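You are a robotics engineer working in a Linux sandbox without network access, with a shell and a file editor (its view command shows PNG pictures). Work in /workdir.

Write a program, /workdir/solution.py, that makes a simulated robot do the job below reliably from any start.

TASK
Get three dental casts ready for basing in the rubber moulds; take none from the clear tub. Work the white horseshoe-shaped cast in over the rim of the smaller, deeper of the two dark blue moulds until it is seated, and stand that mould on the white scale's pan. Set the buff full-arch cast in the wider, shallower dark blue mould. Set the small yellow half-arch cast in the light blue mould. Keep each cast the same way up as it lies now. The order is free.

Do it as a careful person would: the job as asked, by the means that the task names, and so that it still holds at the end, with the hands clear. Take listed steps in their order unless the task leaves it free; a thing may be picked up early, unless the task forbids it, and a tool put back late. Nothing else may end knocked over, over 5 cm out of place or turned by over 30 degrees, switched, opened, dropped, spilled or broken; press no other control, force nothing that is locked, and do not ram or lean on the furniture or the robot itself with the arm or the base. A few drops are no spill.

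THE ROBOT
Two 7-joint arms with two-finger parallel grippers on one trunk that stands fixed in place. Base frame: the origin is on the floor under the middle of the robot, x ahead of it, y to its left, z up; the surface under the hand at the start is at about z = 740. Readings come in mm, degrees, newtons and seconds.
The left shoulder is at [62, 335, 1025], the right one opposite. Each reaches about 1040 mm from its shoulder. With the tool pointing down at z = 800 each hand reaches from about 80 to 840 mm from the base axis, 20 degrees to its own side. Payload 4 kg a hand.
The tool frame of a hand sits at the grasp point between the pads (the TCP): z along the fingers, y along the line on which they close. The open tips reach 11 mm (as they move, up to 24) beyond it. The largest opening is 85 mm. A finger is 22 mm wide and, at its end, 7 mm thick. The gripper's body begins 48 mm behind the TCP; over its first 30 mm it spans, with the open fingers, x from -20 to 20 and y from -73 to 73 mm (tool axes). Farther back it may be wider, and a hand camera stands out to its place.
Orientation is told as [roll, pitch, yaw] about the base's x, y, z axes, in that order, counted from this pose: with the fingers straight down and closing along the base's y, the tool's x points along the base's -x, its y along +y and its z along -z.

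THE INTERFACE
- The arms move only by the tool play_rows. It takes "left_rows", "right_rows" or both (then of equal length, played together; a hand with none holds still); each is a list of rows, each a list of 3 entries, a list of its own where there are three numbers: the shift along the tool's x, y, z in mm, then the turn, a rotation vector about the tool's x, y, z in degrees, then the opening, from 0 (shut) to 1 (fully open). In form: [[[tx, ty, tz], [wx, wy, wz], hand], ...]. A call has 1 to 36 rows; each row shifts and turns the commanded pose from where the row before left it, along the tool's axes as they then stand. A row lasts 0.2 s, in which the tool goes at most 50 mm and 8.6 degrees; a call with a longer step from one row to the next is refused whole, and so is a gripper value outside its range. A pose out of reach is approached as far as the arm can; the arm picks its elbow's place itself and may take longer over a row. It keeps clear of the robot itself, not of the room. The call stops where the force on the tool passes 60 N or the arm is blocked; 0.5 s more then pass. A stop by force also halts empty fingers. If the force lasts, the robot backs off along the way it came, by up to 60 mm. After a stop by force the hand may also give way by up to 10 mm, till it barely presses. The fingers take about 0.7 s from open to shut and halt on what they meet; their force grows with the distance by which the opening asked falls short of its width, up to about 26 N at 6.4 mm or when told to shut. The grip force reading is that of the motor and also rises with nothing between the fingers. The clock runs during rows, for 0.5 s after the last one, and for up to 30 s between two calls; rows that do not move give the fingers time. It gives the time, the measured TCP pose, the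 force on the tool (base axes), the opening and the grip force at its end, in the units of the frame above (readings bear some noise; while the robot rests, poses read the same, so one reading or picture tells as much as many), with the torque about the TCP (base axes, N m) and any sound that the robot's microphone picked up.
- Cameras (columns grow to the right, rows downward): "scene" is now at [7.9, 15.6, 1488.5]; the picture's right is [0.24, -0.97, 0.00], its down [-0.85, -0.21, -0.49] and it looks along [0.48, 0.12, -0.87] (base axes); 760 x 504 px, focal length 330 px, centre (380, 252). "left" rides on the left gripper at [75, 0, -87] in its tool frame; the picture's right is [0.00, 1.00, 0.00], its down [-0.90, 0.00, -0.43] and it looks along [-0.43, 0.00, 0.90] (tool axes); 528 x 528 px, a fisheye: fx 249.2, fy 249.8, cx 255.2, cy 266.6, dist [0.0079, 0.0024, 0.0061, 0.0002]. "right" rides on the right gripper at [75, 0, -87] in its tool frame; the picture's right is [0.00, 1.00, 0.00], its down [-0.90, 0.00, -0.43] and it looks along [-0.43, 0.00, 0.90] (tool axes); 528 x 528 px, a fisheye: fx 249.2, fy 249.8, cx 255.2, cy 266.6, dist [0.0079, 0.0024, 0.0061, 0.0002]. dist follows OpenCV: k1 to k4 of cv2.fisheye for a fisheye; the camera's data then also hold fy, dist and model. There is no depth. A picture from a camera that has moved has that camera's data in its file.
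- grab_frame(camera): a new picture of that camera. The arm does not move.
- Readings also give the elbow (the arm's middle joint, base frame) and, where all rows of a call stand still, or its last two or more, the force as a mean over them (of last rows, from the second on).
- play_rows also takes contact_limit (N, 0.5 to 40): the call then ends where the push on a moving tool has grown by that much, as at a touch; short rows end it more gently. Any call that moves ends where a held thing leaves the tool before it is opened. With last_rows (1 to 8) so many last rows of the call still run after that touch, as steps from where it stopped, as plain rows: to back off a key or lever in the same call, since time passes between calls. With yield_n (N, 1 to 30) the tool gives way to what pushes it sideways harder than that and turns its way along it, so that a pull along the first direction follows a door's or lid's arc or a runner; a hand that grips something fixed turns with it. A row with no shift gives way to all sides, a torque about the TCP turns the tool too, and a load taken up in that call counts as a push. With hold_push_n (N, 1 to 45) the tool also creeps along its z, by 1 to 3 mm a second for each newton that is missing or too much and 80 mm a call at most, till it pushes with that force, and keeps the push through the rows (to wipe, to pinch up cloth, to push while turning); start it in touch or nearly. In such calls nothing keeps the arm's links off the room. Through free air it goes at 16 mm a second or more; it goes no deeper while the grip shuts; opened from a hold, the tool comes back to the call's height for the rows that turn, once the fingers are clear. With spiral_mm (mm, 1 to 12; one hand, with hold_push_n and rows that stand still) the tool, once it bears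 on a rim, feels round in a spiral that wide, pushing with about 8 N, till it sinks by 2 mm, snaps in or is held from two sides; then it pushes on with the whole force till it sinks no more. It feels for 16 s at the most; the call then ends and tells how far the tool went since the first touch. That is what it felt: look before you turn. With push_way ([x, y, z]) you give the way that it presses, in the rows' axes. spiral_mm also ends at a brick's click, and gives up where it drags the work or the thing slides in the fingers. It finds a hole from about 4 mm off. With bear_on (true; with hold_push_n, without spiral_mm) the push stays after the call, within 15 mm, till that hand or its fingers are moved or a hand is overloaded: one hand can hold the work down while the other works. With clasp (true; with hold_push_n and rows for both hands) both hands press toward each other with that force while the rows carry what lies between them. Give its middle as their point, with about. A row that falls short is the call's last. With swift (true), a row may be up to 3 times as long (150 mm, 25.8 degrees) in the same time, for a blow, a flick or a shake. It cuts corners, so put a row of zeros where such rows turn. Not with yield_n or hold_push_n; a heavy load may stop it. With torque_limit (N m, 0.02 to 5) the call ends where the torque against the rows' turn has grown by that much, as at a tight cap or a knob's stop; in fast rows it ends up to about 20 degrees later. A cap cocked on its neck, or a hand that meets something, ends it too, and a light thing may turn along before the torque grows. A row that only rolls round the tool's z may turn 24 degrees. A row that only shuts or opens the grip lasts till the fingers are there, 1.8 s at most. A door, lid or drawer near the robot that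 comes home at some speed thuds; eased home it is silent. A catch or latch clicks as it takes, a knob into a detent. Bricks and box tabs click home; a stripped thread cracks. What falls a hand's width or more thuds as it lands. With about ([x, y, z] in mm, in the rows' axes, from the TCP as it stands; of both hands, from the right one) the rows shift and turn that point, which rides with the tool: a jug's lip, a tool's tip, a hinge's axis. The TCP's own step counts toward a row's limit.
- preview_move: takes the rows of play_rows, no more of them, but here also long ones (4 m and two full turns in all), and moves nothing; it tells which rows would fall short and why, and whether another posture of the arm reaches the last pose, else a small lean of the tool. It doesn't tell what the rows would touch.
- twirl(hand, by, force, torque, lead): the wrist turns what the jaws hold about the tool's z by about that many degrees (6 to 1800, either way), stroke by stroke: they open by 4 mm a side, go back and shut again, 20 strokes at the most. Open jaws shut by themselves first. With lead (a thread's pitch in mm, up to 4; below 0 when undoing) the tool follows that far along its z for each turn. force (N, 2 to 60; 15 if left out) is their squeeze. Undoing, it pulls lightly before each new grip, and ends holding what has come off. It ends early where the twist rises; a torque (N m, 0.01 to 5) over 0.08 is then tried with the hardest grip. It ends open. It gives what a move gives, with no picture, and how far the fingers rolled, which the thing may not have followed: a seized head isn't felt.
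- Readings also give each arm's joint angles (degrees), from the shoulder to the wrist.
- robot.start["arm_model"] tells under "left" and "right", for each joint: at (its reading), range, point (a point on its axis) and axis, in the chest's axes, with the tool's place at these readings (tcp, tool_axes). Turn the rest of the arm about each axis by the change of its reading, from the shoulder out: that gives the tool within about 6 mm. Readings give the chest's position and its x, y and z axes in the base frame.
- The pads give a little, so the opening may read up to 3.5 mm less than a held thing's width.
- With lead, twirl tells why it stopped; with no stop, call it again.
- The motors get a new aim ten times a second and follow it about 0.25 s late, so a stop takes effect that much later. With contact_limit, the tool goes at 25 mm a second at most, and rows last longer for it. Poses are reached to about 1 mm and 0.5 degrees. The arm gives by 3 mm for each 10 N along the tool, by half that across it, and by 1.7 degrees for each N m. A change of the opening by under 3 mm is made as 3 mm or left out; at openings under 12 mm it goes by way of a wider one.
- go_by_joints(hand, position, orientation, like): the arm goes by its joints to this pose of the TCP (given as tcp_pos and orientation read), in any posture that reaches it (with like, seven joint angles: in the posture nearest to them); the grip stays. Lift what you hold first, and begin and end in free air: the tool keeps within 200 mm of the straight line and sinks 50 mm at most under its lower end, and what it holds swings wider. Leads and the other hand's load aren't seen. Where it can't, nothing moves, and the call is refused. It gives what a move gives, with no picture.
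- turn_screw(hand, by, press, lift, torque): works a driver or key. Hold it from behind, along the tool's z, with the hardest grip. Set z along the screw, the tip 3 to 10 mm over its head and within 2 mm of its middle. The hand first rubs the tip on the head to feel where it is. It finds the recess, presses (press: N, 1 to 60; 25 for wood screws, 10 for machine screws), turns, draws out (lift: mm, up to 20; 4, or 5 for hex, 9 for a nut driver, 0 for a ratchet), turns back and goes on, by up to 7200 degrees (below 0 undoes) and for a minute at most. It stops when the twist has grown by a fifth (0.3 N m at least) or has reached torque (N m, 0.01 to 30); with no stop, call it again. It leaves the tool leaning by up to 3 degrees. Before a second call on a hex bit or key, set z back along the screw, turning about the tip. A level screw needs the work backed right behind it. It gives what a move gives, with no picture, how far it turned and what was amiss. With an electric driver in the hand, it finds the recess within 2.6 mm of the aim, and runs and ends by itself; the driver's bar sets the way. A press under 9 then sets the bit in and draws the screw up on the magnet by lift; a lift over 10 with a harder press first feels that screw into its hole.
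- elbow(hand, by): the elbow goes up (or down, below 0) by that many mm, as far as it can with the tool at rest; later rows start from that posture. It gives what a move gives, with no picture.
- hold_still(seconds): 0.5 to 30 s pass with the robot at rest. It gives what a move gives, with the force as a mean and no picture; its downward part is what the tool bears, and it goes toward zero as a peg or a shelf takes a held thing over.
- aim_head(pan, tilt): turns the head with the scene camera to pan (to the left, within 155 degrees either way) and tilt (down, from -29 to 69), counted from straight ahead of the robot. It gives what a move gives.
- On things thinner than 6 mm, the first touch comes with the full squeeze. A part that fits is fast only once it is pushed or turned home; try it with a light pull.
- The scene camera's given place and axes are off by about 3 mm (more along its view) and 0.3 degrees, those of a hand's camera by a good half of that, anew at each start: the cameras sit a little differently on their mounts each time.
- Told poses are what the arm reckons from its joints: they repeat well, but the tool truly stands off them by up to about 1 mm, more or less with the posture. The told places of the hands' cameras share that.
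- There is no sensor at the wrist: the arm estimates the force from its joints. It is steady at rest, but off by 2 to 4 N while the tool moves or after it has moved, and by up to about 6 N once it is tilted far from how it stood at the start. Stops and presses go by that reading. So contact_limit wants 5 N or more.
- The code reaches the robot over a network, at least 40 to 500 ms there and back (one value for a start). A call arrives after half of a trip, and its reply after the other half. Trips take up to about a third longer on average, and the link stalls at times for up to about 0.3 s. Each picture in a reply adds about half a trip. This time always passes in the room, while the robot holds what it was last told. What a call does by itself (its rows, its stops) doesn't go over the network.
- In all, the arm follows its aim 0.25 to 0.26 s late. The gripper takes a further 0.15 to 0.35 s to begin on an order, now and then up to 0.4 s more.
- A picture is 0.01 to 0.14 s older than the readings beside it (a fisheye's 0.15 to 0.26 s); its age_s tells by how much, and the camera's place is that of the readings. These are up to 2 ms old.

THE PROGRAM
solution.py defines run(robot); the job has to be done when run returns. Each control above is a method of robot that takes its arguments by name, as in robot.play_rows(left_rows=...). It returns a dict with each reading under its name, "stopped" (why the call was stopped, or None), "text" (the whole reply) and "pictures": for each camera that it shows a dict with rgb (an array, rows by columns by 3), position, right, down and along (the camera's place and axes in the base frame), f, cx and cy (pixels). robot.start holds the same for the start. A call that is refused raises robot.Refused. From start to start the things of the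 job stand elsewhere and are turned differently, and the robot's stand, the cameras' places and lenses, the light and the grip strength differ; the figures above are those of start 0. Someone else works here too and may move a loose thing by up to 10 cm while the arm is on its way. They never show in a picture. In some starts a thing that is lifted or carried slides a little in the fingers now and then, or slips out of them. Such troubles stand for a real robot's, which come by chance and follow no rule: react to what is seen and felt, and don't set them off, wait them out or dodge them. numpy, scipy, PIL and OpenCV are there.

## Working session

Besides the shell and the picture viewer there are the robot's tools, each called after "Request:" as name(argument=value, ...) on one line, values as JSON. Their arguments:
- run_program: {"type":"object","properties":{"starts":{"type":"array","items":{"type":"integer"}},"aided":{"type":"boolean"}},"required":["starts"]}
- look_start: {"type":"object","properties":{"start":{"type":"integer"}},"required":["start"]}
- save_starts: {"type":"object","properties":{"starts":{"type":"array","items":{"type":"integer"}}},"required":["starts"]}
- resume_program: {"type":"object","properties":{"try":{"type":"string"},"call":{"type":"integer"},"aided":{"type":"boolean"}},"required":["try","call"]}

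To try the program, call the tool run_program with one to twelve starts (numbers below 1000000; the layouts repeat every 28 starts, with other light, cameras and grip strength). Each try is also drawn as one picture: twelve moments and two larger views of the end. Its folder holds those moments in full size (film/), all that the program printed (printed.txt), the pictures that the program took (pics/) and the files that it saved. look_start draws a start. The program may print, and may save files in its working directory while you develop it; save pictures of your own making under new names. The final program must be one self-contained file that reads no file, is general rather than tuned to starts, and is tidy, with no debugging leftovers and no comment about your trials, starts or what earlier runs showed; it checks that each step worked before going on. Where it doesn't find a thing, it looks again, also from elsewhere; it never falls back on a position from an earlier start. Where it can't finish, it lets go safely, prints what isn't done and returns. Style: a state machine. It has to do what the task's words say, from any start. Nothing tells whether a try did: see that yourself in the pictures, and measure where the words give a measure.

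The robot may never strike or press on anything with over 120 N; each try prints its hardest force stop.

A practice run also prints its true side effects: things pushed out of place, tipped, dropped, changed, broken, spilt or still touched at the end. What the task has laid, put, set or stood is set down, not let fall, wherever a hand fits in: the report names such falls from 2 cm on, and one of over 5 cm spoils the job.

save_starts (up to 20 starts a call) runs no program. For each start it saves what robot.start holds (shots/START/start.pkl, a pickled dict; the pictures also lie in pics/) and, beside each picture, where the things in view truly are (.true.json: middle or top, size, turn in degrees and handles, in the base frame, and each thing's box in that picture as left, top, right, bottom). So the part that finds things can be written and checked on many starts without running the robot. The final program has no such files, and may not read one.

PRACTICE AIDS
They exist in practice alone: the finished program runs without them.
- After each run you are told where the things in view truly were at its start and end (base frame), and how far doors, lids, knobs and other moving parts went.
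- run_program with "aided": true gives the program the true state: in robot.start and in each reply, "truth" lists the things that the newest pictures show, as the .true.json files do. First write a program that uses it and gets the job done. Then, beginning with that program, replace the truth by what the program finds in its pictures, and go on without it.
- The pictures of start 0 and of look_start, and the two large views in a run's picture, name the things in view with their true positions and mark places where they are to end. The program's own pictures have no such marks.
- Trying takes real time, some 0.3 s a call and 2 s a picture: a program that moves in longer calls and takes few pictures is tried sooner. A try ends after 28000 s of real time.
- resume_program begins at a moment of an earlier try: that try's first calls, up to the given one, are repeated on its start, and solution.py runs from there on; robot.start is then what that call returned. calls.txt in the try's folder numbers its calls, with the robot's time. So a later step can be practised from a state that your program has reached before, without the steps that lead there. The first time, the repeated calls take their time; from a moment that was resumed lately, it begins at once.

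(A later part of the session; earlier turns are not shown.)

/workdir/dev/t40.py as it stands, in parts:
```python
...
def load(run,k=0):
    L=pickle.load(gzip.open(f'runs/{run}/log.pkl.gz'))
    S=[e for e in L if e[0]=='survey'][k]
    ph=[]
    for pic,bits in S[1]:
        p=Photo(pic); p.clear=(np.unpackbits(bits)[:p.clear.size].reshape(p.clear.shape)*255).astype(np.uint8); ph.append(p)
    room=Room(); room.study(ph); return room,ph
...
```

View /workdir/view/a.png

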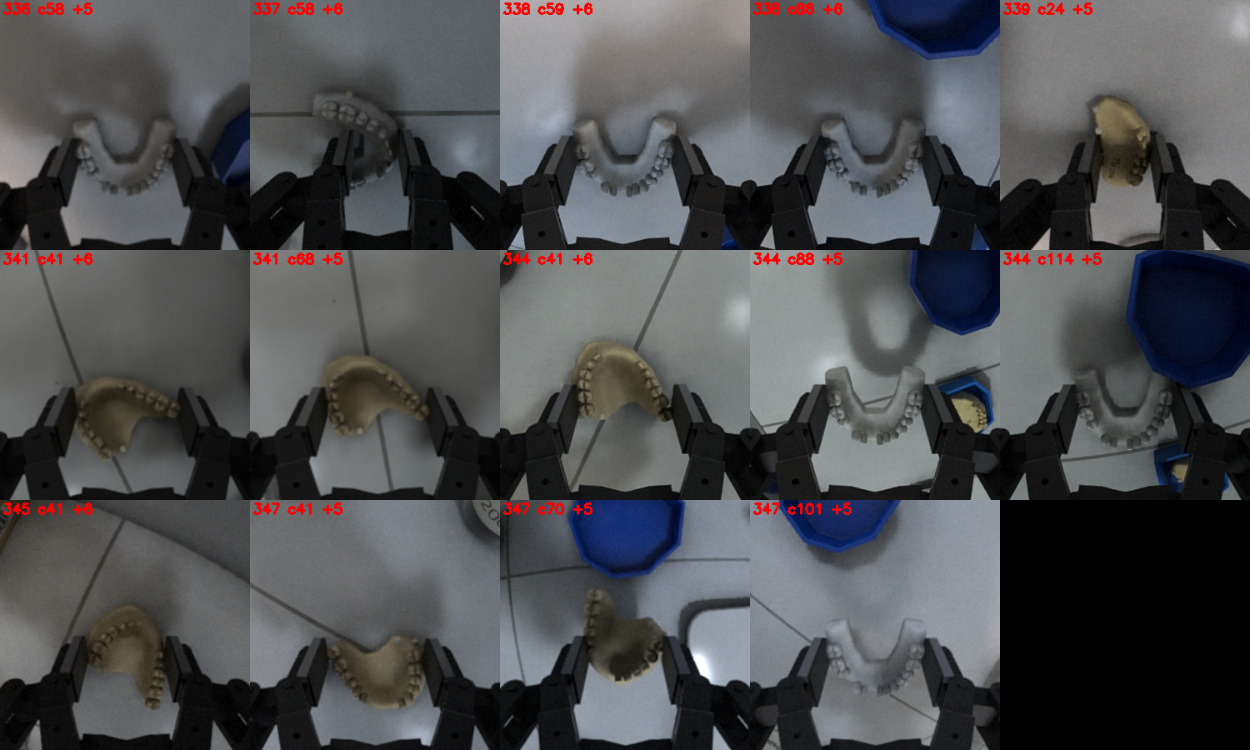

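Request:
run_program(starts=[348,349,350,351,352,353,354,355,356,357,358,359])

```text
start 348: the program ran to its end; ended at 228 s after 109 calls; force stops 0; side effects: none; picture: runs/048_start348/film.png
truly, at the start (base frame, mm): white lower cast middle [610.0, 173.0, 752.0], turned -57.0 degrees; medium base former middle [415.0, 121.0, 754.0], turned 38.0 degrees; kitchen scale pan top [608.0, -250.0, 758.0], turned -90.0 degrees; buff upper cast middle [821.0, 383.0, 754.0], turned 77.0 degrees; large base former middle [412.0, -67.0, 750.0], turned -103.0 degrees; numbered yellow part cast middle [667.0, 7.0, 751.0], turned 110.0 degrees; small base former middle [535.0, -66.0, 756.0], turned 135.0 degrees; white cast scrap middle [592.0, 406.0, 767.0], turned -66.0 degrees; hollow printed model middle [456.0, 343.0, 754.0], turned -90.0 degrees; yellow cast scrap middle [628.0, 395.0, 774.0], turned -121.0 degrees; yellow cast scrap middle [645.0, 374.0, 778.0], turned -130.0 degrees; blue impression tray middle [651.0, 421.0, 782.0], turned 139.0 degrees; yellow cast scrap middle [641.0, 444.0, 784.0], turned -157.0 degrees; buff cast scrap middle [623.0, 417.0, 765.0], turned -144.0 degrees; yellow cast scrap middle [622.0, 444.0, 772.0], turned -146.0 degrees; yellow upper cast middle [635.0, 383.0, 757.0], turned 33.0 degrees
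truly, at the end (base frame, mm): white lower cast middle [604.0, -250.0, 773.0], turned 91.0 degrees; medium base former middle [607.0, -249.0, 772.0], turned 90.0 degrees; kitchen scale pan top [608.0, -250.0, 758.0], turned -90.0 degrees; buff upper cast middle [416.0, -67.0, 758.0], turned 87.0 degrees; large base former middle [412.0, -67.0, 750.0], turned -103.0 degrees; numbered yellow part cast middle [542.0, -70.0, 755.0], turned -153.0 degrees; small base former middle [535.0, -66.0, 756.0], turned 135.0 degrees; printed arch model middle [488.0, 462.0, 751.0], turned -90.0 degrees; hollow printed model middle [456.0, 343.0, 754.0], turned -90.0 degrees; handpiece middle [484.0, 598.0, 753.0], turned 53.0 degrees; collet ring middle [488.0, 594.0, 753.0], turned to 0.0 degrees (shut 0.0, open 60.0); kitchen scale tare button middle [504.0, -305.0, 759.0], slid to -0.0 (shut 0.0, open 2.0); white cast scrap middle [592.0, 406.0, 767.0], turned -66.0 degrees; yellow cast scrap middle [622.0, 444.0, 772.0], turned -146.0 degrees; yellow cast scrap middle [641.0, 444.0, 784.0], turned -157.0 degrees; yellow cast scrap middle [628.0, 395.0, 774.0], turned -121.0 degrees
truly, parts that move: collet ring turns from 0 (shut) to 60 (open) degrees: 0 at the start, 0 to 0 on the way, 0 at the end; kitchen scale tare button slides from 0 (shut) to 2 (open) mm: -0 at the start, -0 to -0 on the way, -0 at the end
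Done: the three casts are in their moulds, and the deep mould stands on the scale.

start 349: the program ran to its end; ended at 209 s after 110 calls; force stops 0; side effects: none; picture: runs/048_start349/film.png
truly, at the start (base frame, mm): white lower cast middle [452.0, 88.0, 752.0], turned 156.0 degrees; medium base former middle [576.0, 99.0, 754.0], turned 154.0 degrees; kitchen scale pan top [558.0, -200.0, 758.0], turned -90.0 degrees; buff upper cast middle [841.0, 88.0, 754.0], turned -97.0 degrees; large base former middle [801.0, -11.0, 750.0], turned 9.0 degrees; numbered yellow part cast middle [363.0, 323.0, 751.0], turned 29.0 degrees; small base former middle [626.0, -39.0, 756.0], turned -95.0 degrees; kitchen scale middle [540.0, -200.0, 749.0], turned -90.0 degrees; kitchen scale tare button middle [454.0, -255.0, 759.0], slid to -0.0 (shut 0.0, open 2.0); hollow printed model middle [406.0, 393.0, 754.0], turned -90.0 degrees; yellow cast scrap middle [595.0, 424.0, 778.0], turned -130.0 degrees; yellow cast scrap middle [577.0, 446.0, 774.0], turned -121.0 degrees; white cast scrap middle [542.0, 456.0, 767.0], turned -66.0 degrees; blue impression tray middle [601.0, 472.0, 782.0], turned 139.0 degrees; yellow upper cast middle [585.0, 433.0, 757.0], turned 33.0 degrees; bench brush middle [730.0, -350.0, 779.0], turned -80.0 degrees
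truly, at the end (base frame, mm): white lower cast middle [556.0, -201.0, 773.0], turned 89.0 degrees; medium base former middle [559.0, -201.0, 772.0], turned 89.0 degrees; kitchen scale pan top [558.0, -200.0, 758.0], turned -90.0 degrees; buff upper cast middle [800.0, -6.0, 758.0], turned -162.0 degrees; large base former middle [801.0, -11.0, 750.0], turned 9.0 degrees; numbered yellow part cast middle [619.0, -33.0, 755.0], turned -21.0 degrees; small base former middle [626.0, -39.0, 756.0], turned -95.0 degrees; hollow printed model middle [406.0, 393.0, 754.0], turned -90.0 degrees; printed arch model middle [438.0, 512.0, 751.0], turned -90.0 degrees; white cast scrap middle [542.0, 456.0, 767.0], turned -66.0 degrees; collet ring middle [438.0, 644.0, 753.0], turned to 0.0 degrees (shut 0.0, open 60.0); handpiece middle [434.0, 648.0, 753.0], turned 53.0 degrees; yellow cast scrap middle [572.0, 494.0, 772.0], turned -146.0 degrees; yellow cast scrap middle [577.0, 446.0, 774.0], turned -121.0 degrees; yellow cast scrap middle [591.0, 495.0, 784.0], turned -157.0 degrees; blue impression tray middle [601.0, 472.0, 782.0], turned 139.0 degrees
truly, parts that move: kitchen scale tare button slides from 0 (shut) to 2 (open) mm: -0 at the start, -0 to -0 on the way, -0 at the end; collet ring turns from 0 (shut) to 60 (open) degrees: 0 at the start, 0 to 0 on the way, 0 at the end
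Done: the three casts are in their moulds, and the deep mould stands on the scale.

start 350: the program ran to its end; ended at 223 s after 109 calls; force stops 0; side effects: none; picture: runs/048_start350/film.png
truly, at the start (base frame, mm): white lower cast middle [683.0, 204.0, 752.0], turned 47.0 degrees; medium base former middle [508.0, 250.0, 754.0], turned -16.0 degrees; kitchen scale pan top [658.0, -200.0, 758.0], turned -90.0 degrees; buff upper cast middle [833.0, 216.0, 754.0], turned -140.0 degrees; large base former middle [643.0, 26.0, 750.0], turned -135.0 degrees; numbered yellow part cast middle [529.0, 151.0, 751.0], turned -48.0 degrees; small base former middle [485.0, -4.0, 756.0], turned -66.0 degrees; kitchen scale tare button middle [554.0, -255.0, 759.0], slid to -0.0 (shut 0.0, open 2.0); kitchen scale middle [640.0, -200.0, 749.0], turned -90.0 degrees; hollow printed model middle [506.0, 393.0, 754.0], turned -90.0 degrees; white cast scrap middle [642.0, 456.0, 767.0], turned -66.0 degrees; printed arch model middle [538.0, 512.0, 751.0], turned -90.0 degrees; yellow cast scrap middle [678.0, 445.0, 774.0], turned -121.0 degrees; yellow cast scrap middle [695.0, 424.0, 778.0], turned -130.0 degrees; blue impression tray middle [701.0, 471.0, 782.0], turned 139.0 degrees; buff cast scrap middle [674.0, 467.0, 765.0], turned -144.0 degrees
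truly, at the end (base frame, mm): white lower cast middle [657.0, -197.0, 773.0], turned 90.0 degrees; medium base former middle [659.0, -197.0, 772.0], turned 90.0 degrees; kitchen scale pan top [658.0, -200.0, 758.0], turned -90.0 degrees; buff upper cast middle [647.0, 23.0, 758.0], turned -67.0 degrees; large base former middle [643.0, 26.0, 750.0], turned -135.0 degrees; numbered yellow part cast middle [481.0, -1.0, 755.0], turned 3.0 degrees; small base former middle [486.0, -3.0, 756.0], turned -66.0 degrees; hollow printed model middle [506.0, 393.0, 754.0], turned -90.0 degrees; printed arch model middle [538.0, 512.0, 751.0], turned -90.0 degrees; handpiece middle [534.0, 648.0, 753.0], turned 53.0 degrees; collet ring middle [538.0, 644.0, 753.0], turned to 0.0 degrees (shut 0.0, open 60.0); white cast scrap middle [642.0, 456.0, 767.0], turned -66.0 degrees; kitchen scale tare button middle [554.0, -255.0, 759.0], slid to -0.0 (shut 0.0, open 2.0); yellow cast scrap middle [672.0, 494.0, 772.0], turned -146.0 degrees; pink wax rod middle [578.0, 678.0, 742.0], turned -141.0 degrees; yellow cast scrap middle [678.0, 445.0, 774.0], turned -121.0 degrees
truly, parts that move: kitchen scale tare button slides from 0 (shut) to 2 (open) mm: -0 at the start, -0 to -0 on the way, -0 at the end; collet ring turns from 0 (shut) to 60 (open) degrees: 0 at the start, 0 to 0 on the way, 0 at the end
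Done: the three casts are in their moulds, and the deep mould stands on the scale.

start 351: the program ran to its end; ended at 346 s after 175 calls; force stops 0; side effects: none; picture: runs/048_start351/film.png
truly, at the start (base frame, mm): white lower cast middle [650.0, 181.0, 752.0], turned -20.0 degrees; medium base former middle [368.0, 219.0, 754.0], turned 45.0 degrees; kitchen scale pan top [558.0, -150.0, 758.0], turned -90.0 degrees; buff upper cast middle [824.0, 161.0, 754.0], turned 80.0 degrees; large base former middle [538.0, 57.0, 750.0], turned 70.0 degrees; numbered yellow part cast middle [549.0, 258.0, 751.0], turned 97.0 degrees; small base former middle [395.0, 77.0, 756.0], turned -71.0 degrees; kitchen scale middle [540.0, -150.0, 749.0], turned -90.0 degrees; kitchen scale tare button middle [454.0, -205.0, 759.0], slid to -0.0 (shut 0.0, open 2.0); yellow cast scrap middle [595.0, 474.0, 778.0], turned -130.0 degrees; hollow printed model middle [406.0, 443.0, 754.0], turned -90.0 degrees; yellow cast scrap middle [578.0, 495.0, 774.0], turned -121.0 degrees; white cast scrap middle [542.0, 506.0, 767.0], turned -66.0 degrees; blue impression tray middle [601.0, 521.0, 782.0], turned 139.0 degrees; yellow upper cast middle [585.0, 483.0, 757.0], turned 33.0 degrees; buff cast scrap middle [574.0, 517.0, 765.0], turned -144.0 degrees
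truly, at the end (base frame, mm): white lower cast middle [554.0, -151.0, 773.0], turned 88.0 degrees; medium base former middle [557.0, -151.0, 772.0], turned 90.0 degrees; kitchen scale pan top [558.0, -150.0, 758.0], turned -90.0 degrees; buff upper cast middle [530.0, 56.0, 758.0], turned 102.0 degrees; large base former middle [538.0, 57.0, 750.0], turned 70.0 degrees; numbered yellow part cast middle [393.0, 81.0, 755.0], turned -4.0 degrees; small base former middle [395.0, 77.0, 756.0], turned -72.0 degrees; hollow printed model middle [406.0, 443.0, 754.0], turned -90.0 degrees; printed arch model middle [438.0, 562.0, 751.0], turned -90.0 degrees; white cast scrap middle [542.0, 506.0, 767.0], turned -66.0 degrees; yellow cast scrap middle [578.0, 495.0, 774.0], turned -121.0 degrees; yellow cast scrap middle [572.0, 544.0, 772.0], turned -146.0 degrees; blue impression tray middle [601.0, 521.0, 782.0], turned 139.0 degrees; yellow cast scrap middle [591.0, 544.0, 784.0], turned -157.0 degrees; yellow cast scrap middle [595.0, 474.0, 778.0], turned -130.0 degrees; collet ring middle [438.0, 694.0, 753.0], turned to 0.0 degrees (shut 0.0, open 60.0)
truly, parts that move: kitchen scale tare button slides from 0 (shut) to 2 (open) mm: -0 at the start, -0 to -0 on the way, -0 at the end; collet ring turns from 0 (shut) to 60 (open) degrees: 0 at the start, 0 to 0 on the way, 0 at the end
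Setback: the left arm was stopped: stopped in row 5 (left hand): the held thing left the tool; the commanded pose is now the measured one
Setback: the fingers find no hold on the buff cast
Done: the three casts are in their moulds, and the deep mould stands on the scale.

start 352: the program ran to its end; ended at 496 s after 216 calls; force stops 0; side effects: none; picture: runs/048_start352/film.png
truly, at the start (base frame, mm): white lower cast middle [683.0, 274.0, 752.0], turned -59.0 degrees; medium base former middle [377.0, 283.0, 754.0], turned -88.0 degrees; kitchen scale pan top [608.0, -150.0, 758.0], turned -90.0 degrees; buff upper cast middle [468.0, 280.0, 754.0], turned -15.0 degrees; large base former middle [668.0, 77.0, 750.0], turned -92.0 degrees; numbered yellow part cast middle [450.0, 140.0, 751.0], turned 136.0 degrees; small base former middle [457.0, 4.0, 756.0], turned -164.0 degrees; yellow cast scrap middle [645.0, 474.0, 778.0], turned -130.0 degrees; yellow cast scrap middle [628.0, 495.0, 774.0], turned -121.0 degrees; white cast scrap middle [592.0, 506.0, 767.0], turned -66.0 degrees; blue impression tray middle [651.0, 521.0, 782.0], turned 139.0 degrees; hollow printed model middle [456.0, 443.0, 754.0], turned -90.0 degrees; yellow upper cast middle [635.0, 483.0, 757.0], turned 33.0 degrees; buff cast scrap middle [624.0, 517.0, 765.0], turned -144.0 degrees; yellow cast scrap middle [641.0, 544.0, 784.0], turned -157.0 degrees; clear tub middle [654.0, 515.0, 774.0], turned -148.0 degrees
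truly, at the end (base frame, mm): white lower cast middle [603.0, -151.0, 773.0], turned 92.0 degrees; medium base former middle [606.0, -152.0, 772.0], turned 90.0 degrees; kitchen scale pan top [608.0, -150.0, 758.0], turned -90.0 degrees; buff upper cast middle [671.0, 76.0, 758.0], turned 100.0 degrees; large base former middle [668.0, 77.0, 750.0], turned -92.0 degrees; numbered yellow part cast middle [460.0, 7.0, 755.0], turned -92.0 degrees; small base former middle [457.0, 4.0, 756.0], turned -164.0 degrees; hollow printed model middle [456.0, 443.0, 754.0], turned -90.0 degrees; printed arch model middle [488.0, 562.0, 751.0], turned -90.0 degrees; white cast scrap middle [592.0, 506.0, 767.0], turned -66.0 degrees; collet ring middle [488.0, 694.0, 753.0], turned to 0.0 degrees (shut 0.0, open 60.0); handpiece middle [484.0, 698.0, 753.0], turned 53.0 degrees; yellow cast scrap middle [628.0, 495.0, 774.0], turned -121.0 degrees; yellow cast scrap middle [622.0, 544.0, 772.0], turned -146.0 degrees; buff cast scrap middle [624.0, 517.0, 765.0], turned -144.0 degrees; blue impression tray middle [651.0, 521.0, 782.0], turned 139.0 degrees
truly, parts that move: collet ring turns from 0 (shut) to 60 (open) degrees: 0 at the start, 0 to 0 on the way, 0 at the end; kitchen scale tare button slides from 0 (shut) to 2 (open) mm: -0 at the start, -0 to -0 on the way, -0 at the end
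Setback: the left arm was stopped: stopped in row 9 (left hand): the held thing left the tool; the commanded pose is now the measured one
Setback: the left arm was stopped: stopped in row 8 (left hand): the held thing left the tool; the commanded pose is now the measured one
Setback: the left arm was stopped: stopped in row 6 (left hand): the held thing left the tool; the commanded pose is now the measured one
Setback: the left arm was stopped: stopped in row 5 (left hand): the held thing left the tool; the commanded pose is now the measured one
Done: the three casts are in their moulds, and the deep mould stands on the scale.

start 353: the program ran to its end; ended at 272 s after 140 calls; force stops 0; side effects: none; picture: runs/048_start353/film.png
truly, at the start (base frame, mm): white lower cast middle [490.0, 195.0, 752.0], turned 147.0 degrees; medium base former middle [637.0, 135.0, 754.0], turned 174.0 degrees; kitchen scale pan top [608.0, -200.0, 758.0], turned -90.0 degrees; buff upper cast middle [760.0, 290.0, 754.0], turned -55.0 degrees; large base former middle [796.0, -65.0, 750.0], turned -112.0 degrees; numbered yellow part cast middle [461.0, 333.0, 751.0], turned -111.0 degrees; small base former middle [602.0, -33.0, 756.0], turned 29.0 degrees; hollow printed model middle [456.0, 393.0, 754.0], turned -90.0 degrees; kitchen scale tare button middle [504.0, -255.0, 759.0], slid to -0.0 (shut 0.0, open 2.0); kitchen scale middle [590.0, -200.0, 749.0], turned -90.0 degrees; white cast scrap middle [592.0, 456.0, 767.0], turned -66.0 degrees; yellow cast scrap middle [645.0, 424.0, 778.0], turned -130.0 degrees; yellow cast scrap middle [628.0, 445.0, 774.0], turned -121.0 degrees; blue impression tray middle [651.0, 471.0, 782.0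], turned 139.0 degrees; yellow upper cast middle [635.0, 433.0, 757.0], turned 33.0 degrees; printed arch model middle [488.0, 512.0, 751.0], turned -90.0 degrees
truly, at the end (base frame, mm): white lower cast middle [606.0, -197.0, 773.0], turned 107.0 degrees; medium base former middle [609.0, -197.0, 772.0], turned 106.0 degrees; kitchen scale pan top [608.0, -200.0, 758.0], turned -90.0 degrees; buff upper cast middle [800.0, -63.0, 758.0], turned -113.0 degrees; large base former middle [796.0, -65.0, 750.0], turned -112.0 degrees; numbered yellow part cast middle [601.0, -34.0, 755.0], turned -99.0 degrees; small base former middle [605.0, -29.0, 756.0], turned 37.0 degrees; hollow printed model middle [456.0, 393.0, 754.0], turned -90.0 degrees; printed arch model middle [488.0, 512.0, 751.0], turned -90.0 degrees; collet ring middle [488.0, 644.0, 753.0], turned to 0.0 degrees (shut 0.0, open 60.0); handpiece middle [484.0, 648.0, 753.0], turned 53.0 degrees; white cast scrap middle [592.0, 456.0, 767.0], turned -66.0 degrees; kitchen scale tare button middle [504.0, -255.0, 759.0], slid to -0.0 (shut 0.0, open 2.0); yellow cast scrap middle [622.0, 494.0, 772.0], turned -146.0 degrees; yellow cast scrap middle [628.0, 445.0, 774.0], turned -121.0 degrees; buff cast scrap middle [624.0, 467.0, 765.0], turned -144.0 degrees
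truly, parts that move: kitchen scale tare button slides from 0 (shut) to 2 (open) mm: -0 at the start, -0 to -0 on the way, -0 at the end; collet ring turns from 0 (shut) to 60 (open) degrees: 0 at the start, 0 to 0 on the way, 0 at the end
Setback: the fingers find no hold on the yellow cast
Done: the three casts are in their moulds, and the deep mould stands on the scale.

start 354: the program ran to its end; ended at 209 s after 111 calls; force stops 0; side effects: none; picture: runs/048_start354/film.png
truly, at the start (base frame, mm): white lower cast middle [461.0, 345.0, 752.0], turned 138.0 degrees; medium base former middle [519.0, 200.0, 754.0], turned 87.0 degrees; kitchen scale pan top [558.0, -150.0, 758.0], turned -90.0 degrees; buff upper cast middle [602.0, 356.0, 754.0], turned 5.0 degrees; large base former middle [800.0, -77.0, 750.0], turned 146.0 degrees; numbered yellow part cast middle [416.0, 205.0, 751.0], turned 176.0 degrees; small base former middle [409.0, 59.0, 756.0], turned -91.0 degrees; kitchen scale middle [540.0, -150.0, 749.0], turned -90.0 degrees; kitchen scale tare button middle [454.0, -205.0, 759.0], slid to -0.0 (shut 0.0, open 2.0); hollow printed model middle [406.0, 443.0, 754.0], turned -90.0 degrees; white cast scrap middle [542.0, 506.0, 767.0], turned -66.0 degrees; yellow cast scrap middle [595.0, 474.0, 778.0], turned -130.0 degrees; yellow cast scrap middle [578.0, 495.0, 774.0], turned -121.0 degrees; blue impression tray middle [601.0, 521.0, 782.0], turned 139.0 degrees; yellow cast scrap middle [591.0, 544.0, 784.0], turned -157.0 degrees; buff cast scrap middle [574.0, 517.0, 765.0], turned -144.0 degrees
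truly, at the end (base frame, mm): white lower cast middle [559.0, -148.0, 773.0], turned 88.0 degrees; medium base former middle [561.0, -148.0, 772.0], turned 87.0 degrees; kitchen scale pan top [558.0, -150.0, 758.0], turned -90.0 degrees; buff upper cast middle [799.0, -76.0, 758.0], turned -123.0 degrees; large base former middle [800.0, -77.0, 750.0], turned 146.0 degrees; numbered yellow part cast middle [409.0, 68.0, 755.0], turned -28.0 degrees; small base former middle [409.0, 59.0, 756.0], turned -91.0 degrees; hollow printed model middle [406.0, 443.0, 754.0], turned -90.0 degrees; printed arch model middle [438.0, 562.0, 751.0], turned -90.0 degrees; white cast scrap middle [542.0, 506.0, 767.0], turned -66.0 degrees; yellow cast scrap middle [578.0, 495.0, 774.0], turned -121.0 degrees; yellow cast scrap middle [572.0, 544.0, 772.0], turned -146.0 degrees; blue impression tray middle [601.0, 521.0, 782.0], turned 139.0 degrees; yellow cast scrap middle [595.0, 474.0, 778.0], turned -130.0 degrees; yellow cast scrap middle [591.0, 544.0, 784.0], turned -157.0 degrees; collet ring middle [438.0, 694.0, 753.0], turned to 0.0 degrees (shut 0.0, open 60.0)
truly, parts that move: kitchen scale tare button slides from 0 (shut) to 2 (open) mm: -0 at the start, -0 to -0 on the way, -0 at the end; collet ring turns from 0 (shut) to 60 (open) degrees: 0 at the start, 0 to 0 on the way, 0 at the end
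Done: the three casts are in their moulds, and the deep mould stands on the scale.

start 355: the program ran to its end; ended at 503 s after 244 calls; force stops 0; side effects: next lower on the floor; picture: runs/048_start355/film.png
truly, at the start (base frame, mm): white lower cast middle [382.0, 226.0, 752.0], turned 78.0 degrees; medium base former middle [511.0, 316.0, 754.0], turned 173.0 degrees; kitchen scale pan top [608.0, -200.0, 758.0], turned -90.0 degrees; buff upper cast middle [652.0, 327.0, 754.0], turned -86.0 degrees; large base former middle [811.0, -124.0, 750.0], turned 59.0 degrees; numbered yellow part cast middle [472.0, 172.0, 751.0], turned 172.0 degrees; small base former middle [388.0, -87.0, 756.0], turned -71.0 degrees; hollow printed model middle [456.0, 393.0, 754.0], turned -90.0 degrees; white cast scrap middle [592.0, 456.0, 767.0], turned -66.0 degrees; yellow cast scrap middle [628.0, 445.0, 774.0], turned -121.0 degrees; yellow cast scrap middle [645.0, 424.0, 778.0], turned -130.0 degrees; blue impression tray middle [651.0, 471.0, 782.0], turned 139.0 degrees; printed arch model middle [488.0, 512.0, 751.0], turned -90.0 degrees; buff cast scrap middle [624.0, 467.0, 765.0], turned -144.0 degrees; yellow cast scrap middle [641.0, 494.0, 784.0], turned -157.0 degrees; yellow cast scrap middle [622.0, 494.0, 772.0], turned -146.0 degrees
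truly, at the end (base frame, mm): white lower cast middle [396.0, -13.0, 12.0], turned 11.0 degrees; medium base former middle [511.0, 316.0, 754.0], turned 173.0 degrees; kitchen scale pan top [608.0, -200.0, 758.0], turned -90.0 degrees; buff upper cast middle [806.0, -122.0, 758.0], turned -113.0 degrees; large base former middle [811.0, -124.0, 750.0], turned 59.0 degrees; numbered yellow part cast middle [382.0, -85.0, 755.0], turned -3.0 degrees; small base former middle [388.0, -87.0, 756.0], turned -71.0 degrees; hollow printed model middle [456.0, 393.0, 754.0], turned -90.0 degrees; printed arch model middle [488.0, 512.0, 751.0], turned -90.0 degrees; collet ring middle [488.0, 644.0, 753.0], turned to 0.0 degrees (shut 0.0, open 60.0); handpiece middle [484.0, 648.0, 753.0], turned 53.0 degrees; white cast scrap middle [592.0, 456.0, 767.0], turned -66.0 degrees; kitchen scale tare button middle [504.0, -255.0, 759.0], slid to -0.0 (shut 0.0, open 2.0); yellow cast scrap middle [622.0, 494.0, 772.0], turned -146.0 degrees; yellow cast scrap middle [628.0, 445.0, 774.0], turned -121.0 degrees; yellow cast scrap middle [641.0, 494.0, 784.0], turned -157.0 degrees
truly, parts that move: collet ring turns from 0 (shut) to 60 (open) degrees: 0 at the start, 0 to 0 on the way, 0 at the end; kitchen scale tare button slides from 0 (shut) to 2 (open) mm: -0 at the start, -0 to -0 on the way, -0 at the end
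Setback: the left arm was stopped: stopped in row 14 (left hand): the held thing left the tool; the commanded pose is now the measured one
Setback: the right arm was stopped: stopped in row 5 (right hand): the held thing left the tool; the commanded pose is now the measured one
Setback: the left arm was stopped: stopped in row 8 (left hand): the held thing left the tool; the commanded pose is now the measured one
Setback: the left arm was stopped: stopped in row 5 (left hand): the held thing left the tool; the commanded pose is now the measured one
Setback: the left arm was stopped: stopped in row 5 (left hand): the held thing left the tool; the commanded pose is now the measured one
Not done: the white cast is not set in place on the deep mould.
Not done: the deep mould is not set in place on the scale.

start 356: the program ran to its end; ended at 209 s after 110 calls; force stops 0; side effects: none; picture: runs/048_start356/film.png
truly, at the start (base frame, mm): white lower cast middle [620.0, 305.0, 752.0], turned 128.0 degrees; medium base former middle [738.0, 223.0, 754.0], turned -104.0 degrees; kitchen scale pan top [608.0, -200.0, 758.0], turned -90.0 degrees; buff upper cast middle [446.0, 279.0, 754.0], turned 112.0 degrees; large base former middle [737.0, -33.0, 750.0], turned 92.0 degrees; numbered yellow part cast middle [563.0, 77.0, 751.0], turned -150.0 degrees; small base former middle [386.0, -173.0, 756.0], turned 65.0 degrees; kitchen scale tare button middle [504.0, -255.0, 759.0], slid to -0.0 (shut 0.0, open 2.0); kitchen scale middle [590.0, -200.0, 749.0], turned -90.0 degrees; hollow printed model middle [456.0, 393.0, 754.0], turned -90.0 degrees; yellow cast scrap middle [645.0, 424.0, 778.0], turned -130.0 degrees; white cast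 scrap middle [592.0, 456.0, 767.0], turned -66.0 degrees; yellow cast scrap middle [628.0, 445.0, 774.0], turned -121.0 degrees; yellow upper cast middle [635.0, 433.0, 757.0], turned 33.0 degrees; blue impression tray middle [651.0, 471.0, 782.0], turned 139.0 degrees; buff cast scrap middle [624.0, 467.0, 765.0], turned -144.0 degrees
truly, at the end (base frame, mm): white lower cast middle [606.0, -198.0, 773.0], turned 107.0 degrees; medium base former middle [609.0, -198.0, 772.0], turned 107.0 degrees; kitchen scale pan top [608.0, -200.0, 758.0], turned -90.0 degrees; buff upper cast middle [729.0, -38.0, 758.0], turned 121.0 degrees; large base former middle [737.0, -33.0, 750.0], turned 92.0 degrees; numbered yellow part cast middle [386.0, -177.0, 755.0], turned 136.0 degrees; small base former middle [386.0, -173.0, 756.0], turned 65.0 degrees; hollow printed model middle [456.0, 393.0, 754.0], turned -90.0 degrees; printed arch model middle [488.0, 512.0, 751.0], turned -90.0 degrees; collet ring middle [488.0, 644.0, 753.0], turned to 0.0 degrees (shut 0.0, open 60.0); handpiece middle [484.0, 648.0, 753.0], turned 53.0 degrees; white cast scrap middle [592.0, 456.0, 767.0], turned -66.0 degrees; yellow cast scrap middle [622.0, 494.0, 772.0], turned -146.0 degrees; kitchen scale tare button middle [504.0, -255.0, 759.0], slid to -0.0 (shut 0.0, open 2.0); yellow cast scrap middle [628.0, 445.0, 774.0], turned -121.0 degrees; yellow cast scrap middle [641.0, 494.0, 784.0], turned -157.0 degrees
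truly, parts that move: kitchen scale tare button slides from 0 (shut) to 2 (open) mm: -0 at the start, -0 to -0 on the way, -0 at the end; collet ring turns from 0 (shut) to 60 (open) degrees: 0 at the start, 0 to 0 on the way, 0 at the end
Done: the three casts are in their moulds, and the deep mould stands on the scale.

start 357: the program ran to its end; ended at 265 s after 138 calls; force stops 0; side effects: next lower on the floor; picture: runs/048_start357/film.png
truly, at the start (base frame, mm): white lower cast middle [461.0, 320.0, 752.0], turned 169.0 degrees; medium base former middle [391.0, 226.0, 754.0], turned -86.0 degrees; kitchen scale pan top [608.0, -200.0, 758.0], turned -90.0 degrees; buff upper cast middle [792.0, 224.0, 754.0], turned -118.0 degrees; large base former middle [679.0, -16.0, 750.0], turned -172.0 degrees; numbered yellow part cast middle [669.0, 126.0, 751.0], turned -2.0 degrees; small base former middle [511.0, -26.0, 756.0], turned -46.0 degrees; blue impression tray middle [651.0, 471.0, 782.0], turned 139.0 degrees; yellow cast scrap middle [645.0, 424.0, 778.0], turned -130.0 degrees; yellow cast scrap middle [628.0, 445.0, 774.0], turned -121.0 degrees; white cast scrap middle [592.0, 456.0, 767.0], turned -66.0 degrees; yellow cast scrap middle [641.0, 494.0, 784.0], turned -157.0 degrees; buff cast scrap middle [624.0, 467.0, 765.0], turned -144.0 degrees; yellow cast scrap middle [622.0, 494.0, 772.0], turned -146.0 degrees; clear tub middle [654.0, 465.0, 774.0], turned -148.0 degrees; yellow upper cast middle [635.0, 433.0, 757.0], turned 33.0 degrees
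truly, at the end (base frame, mm): white lower cast middle [15.0, 423.0, 14.0], turned 63.0 degrees; medium base former middle [391.0, 226.0, 754.0], turned -86.0 degrees; kitchen scale pan top [608.0, -200.0, 758.0], turned -90.0 degrees; buff upper cast middle [680.0, -21.0, 758.0], turned -105.0 degrees; large base former middle [679.0, -16.0, 750.0], turned -172.0 degrees; numbered yellow part cast middle [507.0, -24.0, 755.0], turned 20.0 degrees; small base former middle [511.0, -26.0, 756.0], turned -46.0 degrees; hollow printed model middle [456.0, 393.0, 754.0], turned -90.0 degrees; printed arch model middle [488.0, 512.0, 751.0], turned -90.0 degrees; collet ring middle [488.0, 644.0, 753.0], turned to 0.0 degrees (shut 0.0, open 60.0); handpiece middle [484.0, 648.0, 753.0], turned 53.0 degrees; white cast scrap middle [592.0, 456.0, 767.0], turned -66.0 degrees; kitchen scale tare button middle [504.0, -255.0, 759.0], slid to -0.0 (shut 0.0, open 2.0); yellow cast scrap middle [622.0, 494.0, 772.0], turned -146.0 degrees; yellow cast scrap middle [628.0, 445.0, 774.0], turned -121.0 degrees; buff cast scrap middle [624.0, 467.0, 765.0], turned -144.0 degrees
truly, parts that move: collet ring turns from 0 (shut) to 60 (open) degrees: 0 at the start, 0 to 0 on the way, 0 at the end; kitchen scale tare button slides from 0 (shut) to 2 (open) mm: -0 at the start, -0 to -0 on the way, -0 at the end
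Setback: the left arm was stopped: stopped in row 16 (left hand): the held thing left the tool; the commanded pose is now the measured one
Not done: the white cast is not set in place on the deep mould.
Not done: the deep mould is not set in place on the scale.

start 358: the program ran to its end; ended at 206 s after 108 calls; force stops 0; side effects: none; picture: runs/048_start358/film.png
truly, at the start (base frame, mm): white lower cast middle [520.0, 271.0, 752.0], turned -134.0 degrees; medium base former middle [657.0, 180.0, 754.0], turned 87.0 degrees; kitchen scale pan top [658.0, -150.0, 758.0], turned -90.0 degrees; buff upper cast middle [840.0, 334.0, 754.0], turned -126.0 degrees; large base former middle [834.0, 28.0, 750.0], turned -84.0 degrees; numbered yellow part cast middle [666.0, 316.0, 751.0], turned -35.0 degrees; small base former middle [441.0, -98.0, 756.0], turned -25.0 degrees; kitchen scale tare button middle [554.0, -205.0, 759.0], slid to -0.0 (shut 0.0, open 2.0); kitchen scale middle [640.0, -150.0, 749.0], turned -90.0 degrees; hollow printed model middle [506.0, 443.0, 754.0], turned -90.0 degrees; white cast scrap middle [642.0, 506.0, 767.0], turned -66.0 degrees; yellow cast scrap middle [695.0, 474.0, 778.0], turned -130.0 degrees; yellow cast scrap middle [678.0, 495.0, 774.0], turned -121.0 degrees; printed arch model middle [538.0, 562.0, 751.0], turned -90.0 degrees; yellow upper cast middle [685.0, 483.0, 757.0], turned 33.0 degrees; blue impression tray middle [701.0, 521.0, 782.0], turned 139.0 degrees
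truly, at the end (base frame, mm): white lower cast middle [661.0, -154.0, 773.0], turned 122.0 degrees; medium base former middle [663.0, -153.0, 772.0], turned 121.0 degrees; kitchen scale pan top [658.0, -150.0, 758.0], turned -90.0 degrees; buff upper cast middle [839.0, 32.0, 758.0], turned -84.0 degrees; large base former middle [834.0, 28.0, 750.0], turned -84.0 degrees; numbered yellow part cast middle [438.0, -100.0, 755.0], turned 43.0 degrees; small base former middle [442.0, -98.0, 756.0], turned -24.0 degrees; hollow printed model middle [506.0, 443.0, 754.0], turned -90.0 degrees; printed arch model middle [538.0, 562.0, 751.0], turned -90.0 degrees; white cast scrap middle [642.0, 506.0, 767.0], turned -66.0 degrees; collet ring middle [538.0, 694.0, 753.0], turned to 0.0 degrees (shut 0.0, open 60.0); handpiece middle [534.0, 698.0, 753.0], turned 53.0 degrees; yellow cast scrap middle [678.0, 495.0, 774.0], turned -121.0 degrees; yellow cast scrap middle [672.0, 544.0, 772.0], turned -146.0 degrees; kitchen scale tare button middle [554.0, -205.0, 759.0], slid to -0.0 (shut 0.0, open 2.0); blue impression tray middle [701.0, 521.0, 782.0], turned 139.0 degrees
truly, parts that move: kitchen scale tare button slides from 0 (shut) to 2 (open) mm: -0 at the start, -0 to -0 on the way, -0 at the end; collet ring turns from 0 (shut) to 60 (open) degrees: 0 at the start, 0 to 0 on the way, 0 at the end
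Done: the three casts are in their moulds, and the deep mould stands on the scale.

start 359: the program ran to its end; ended at 348 s after 164 calls; force stops 0; side effects: none; picture: runs/048_start359/film.png
truly, at the start (base frame, mm): white lower cast middle [658.0, 109.0, 752.0], turned 7.0 degrees; medium base former middle [549.0, 120.0, 754.0], turned 40.0 degrees; kitchen scale pan top [608.0, -250.0, 758.0], turned -90.0 degrees; buff upper cast middle [804.0, 176.0, 754.0], turned -55.0 degrees; large base former middle [820.0, -169.0, 750.0], turned -124.0 degrees; numbered yellow part cast middle [455.0, 149.0, 751.0], turned 169.0 degrees; small base former middle [457.0, -73.0, 756.0], turned 86.0 degrees; kitchen scale tare button middle [504.0, -305.0, 759.0], slid to -0.0 (shut 0.0, open 2.0); kitchen scale middle [590.0, -250.0, 749.0], turned -90.0 degrees; hollow printed model middle [456.0, 343.0, 754.0], turned -90.0 degrees; yellow cast scrap middle [645.0, 374.0, 778.0], turned -130.0 degrees; white cast scrap middle [592.0, 406.0, 767.0], turned -66.0 degrees; yellow cast scrap middle [627.0, 396.0, 774.0], turned -121.0 degrees; blue impression tray middle [651.0, 422.0, 782.0], turned 139.0 degrees; yellow upper cast middle [635.0, 383.0, 757.0], turned 33.0 degrees; buff cast scrap middle [623.0, 417.0, 765.0], turned -144.0 degrees
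truly, at the end (base frame, mm): white lower cast middle [602.0, -249.0, 773.0], turned 89.0 degrees; medium base former middle [605.0, -249.0, 772.0], turned 89.0 degrees; kitchen scale pan top [608.0, -250.0, 758.0], turned -90.0 degrees; buff upper cast middle [825.0, -172.0, 758.0], turned 68.0 degrees; large base former middle [820.0, -169.0, 750.0], turned -124.0 degrees; numbered yellow part cast middle [459.0, -79.0, 755.0], turned 162.0 degrees; small base former middle [457.0, -73.0, 756.0], turned 85.0 degrees; printed arch model middle [488.0, 462.0, 751.0], turned -90.0 degrees; hollow printed model middle [456.0, 343.0, 754.0], turned -90.0 degrees; handpiece middle [484.0, 598.0, 753.0], turned 53.0 degrees; collet ring middle [488.0, 594.0, 753.0], turned to 0.0 degrees (shut 0.0, open 60.0); kitchen scale tare button middle [504.0, -305.0, 759.0], slid to -0.0 (shut 0.0, open 2.0); white cast scrap middle [592.0, 406.0, 767.0], turned -66.0 degrees; premolar denture tooth middle [522.0, 633.0, 743.0], turned -40.0 degrees; pink wax rod middle [528.0, 628.0, 742.0], turned -141.0 degrees; yellow cast scrap middle [622.0, 444.0, 772.0], turned -146.0 degrees
truly, parts that move: kitchen scale tare button slides from 0 (shut) to 2 (open) mm: -0 at the start, -0 to -0 on the way, -0 at the end; collet ring turns from 0 (shut) to 60 (open) degrees: 0 at the start, 0 to 0 on the way, 0 at the end
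Setback: the right arm was stopped: stopped in row 5 (right hand): the held thing left the tool; the commanded pose is now the measured one
Setback: the left arm was stopped: stopped in row 19 (left hand): the held thing left the tool; the commanded pose is now the measured one
Done: the three casts are in their moulds, and the deep mould stands on the scale.
```

View /workdir/runs/048_start357/film.png

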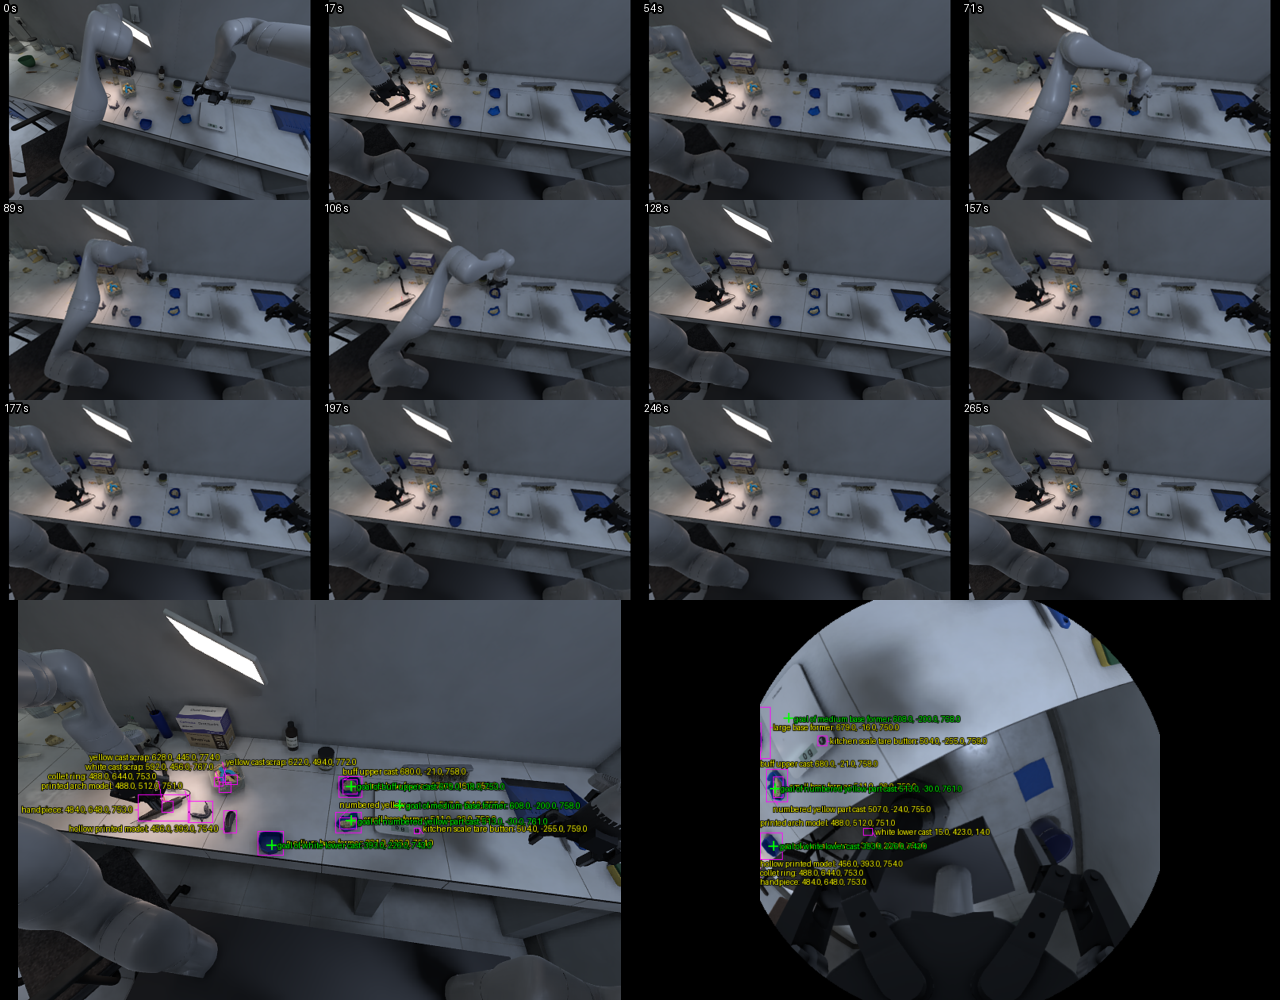

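```bash
cd /workdir && cat > dev/hands.py <<'E'
import sys,glob,os,cv2,json,numpy as np
run='runs/'+sys.argv[1]; lo,hi=int(sys.argv[2]),int(sys.argv[3]); size=int(sys.argv[4]) if len(sys.argv)>4 else 300
calls=[l.split() for l in open(run+'/calls.txt')]
heads=[int(c[0]) for c in calls if c[-1]=='aim_head']
pics=[p for p in sorted(glob.glob(run+'/pics/*.png')) if not os.path.basename(p).startswith('000')]
grabs=[int(c[0]) for c in calls if c[-1]=='grab_frame']
print('surveys at',heads)
tiles=[]
for g,p in zip(grabs,pics):
    k=[g-h for h in heads if 0<g-h<=13]
    if lo<=g<=hi and (not k or k[0]==4):
        j=json.load(open(p[:-4]+'.json'))
        r,d,a=map(np.array,(j['right'],j['down'],j['along'])); z=0.9*a-0.43*d; x=-0.43*a-0.9*d
        tcp=np.array(j['position'])-75*x+87*z
        txt=f'c{g} {tcp.round().astype(int).tolist()} h{np.degrees(np.arctan2(r[1],r[0]))+90:.0f} t{np.degrees(np.arcsin(x[2])):.0f}'
        im=cv2.resize(cv2.imread(p)[40:460,45:465],(size,size)); im=(im*1.4).clip(0,255).astype(np.uint8)
        cv2.putText(im,txt,(3,14),0,0.42,(0,0,255),1); tiles.append(im)
n=1500//size
while len(tiles)%n: tiles.append(np.zeros_like(tiles[0]))
cv2.imwrite('view/a.png',np.vstack([np.hstack(tiles[i:i+n]) for i in range(0,len(tiles),n)]))
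E
python3 dev/hands.py 048_start357 52 72 370; sed -n 50,68p runs/048_start357/calls.txt | tr '\n' ';'
```

```text
surveys at [3, 64, 79, 94, 109, 124]
50 103.3 s play_rows;51 103.4 s grab_frame;52 106.0 s play_rows;53 110.8 s play_rows;54 110.8 s grab_frame;55 112.5 s play_rows;56 113.8 s play_rows;57 115.7 s play_rows;58 115.7 s grab_frame;59 117.4 s play_rows;60 121.2 s play_rows;61 122.8 s play_rows;62 123.5 s play_rows;63 126.9 s play_rows;64 128.0 s aim_head;65 128.1 s grab_frame;66 128.2 s grab_frame;67 130.5 s play_rows;68 130.6 s grab_frame;
```

View /workdir/view/a.png

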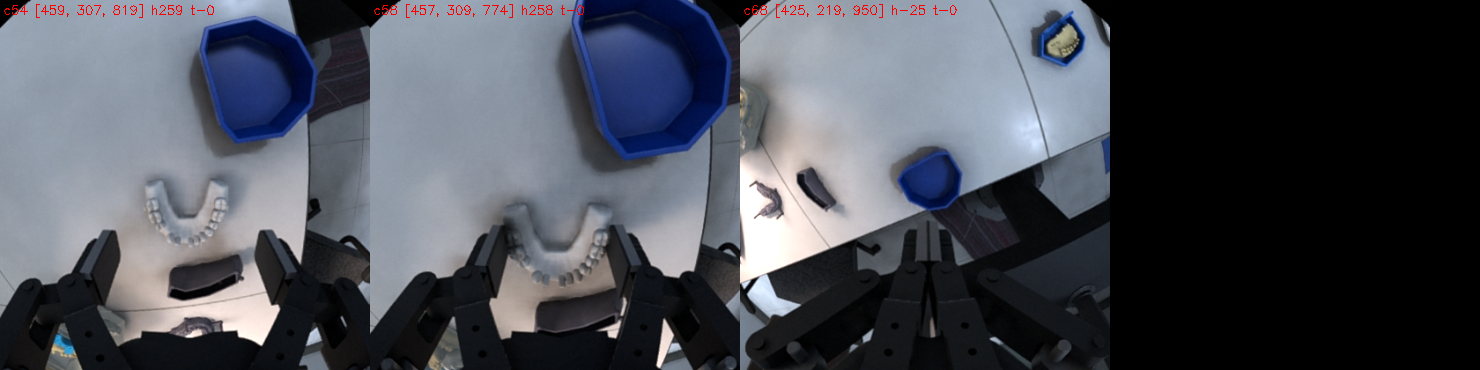

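```bash
cd /workdir && python3 dev/hands.py 048_start355 19 185 250
```

```text
surveys at [3, 47, 73, 118, 144, 170, 185, 200, 215, 230]
```

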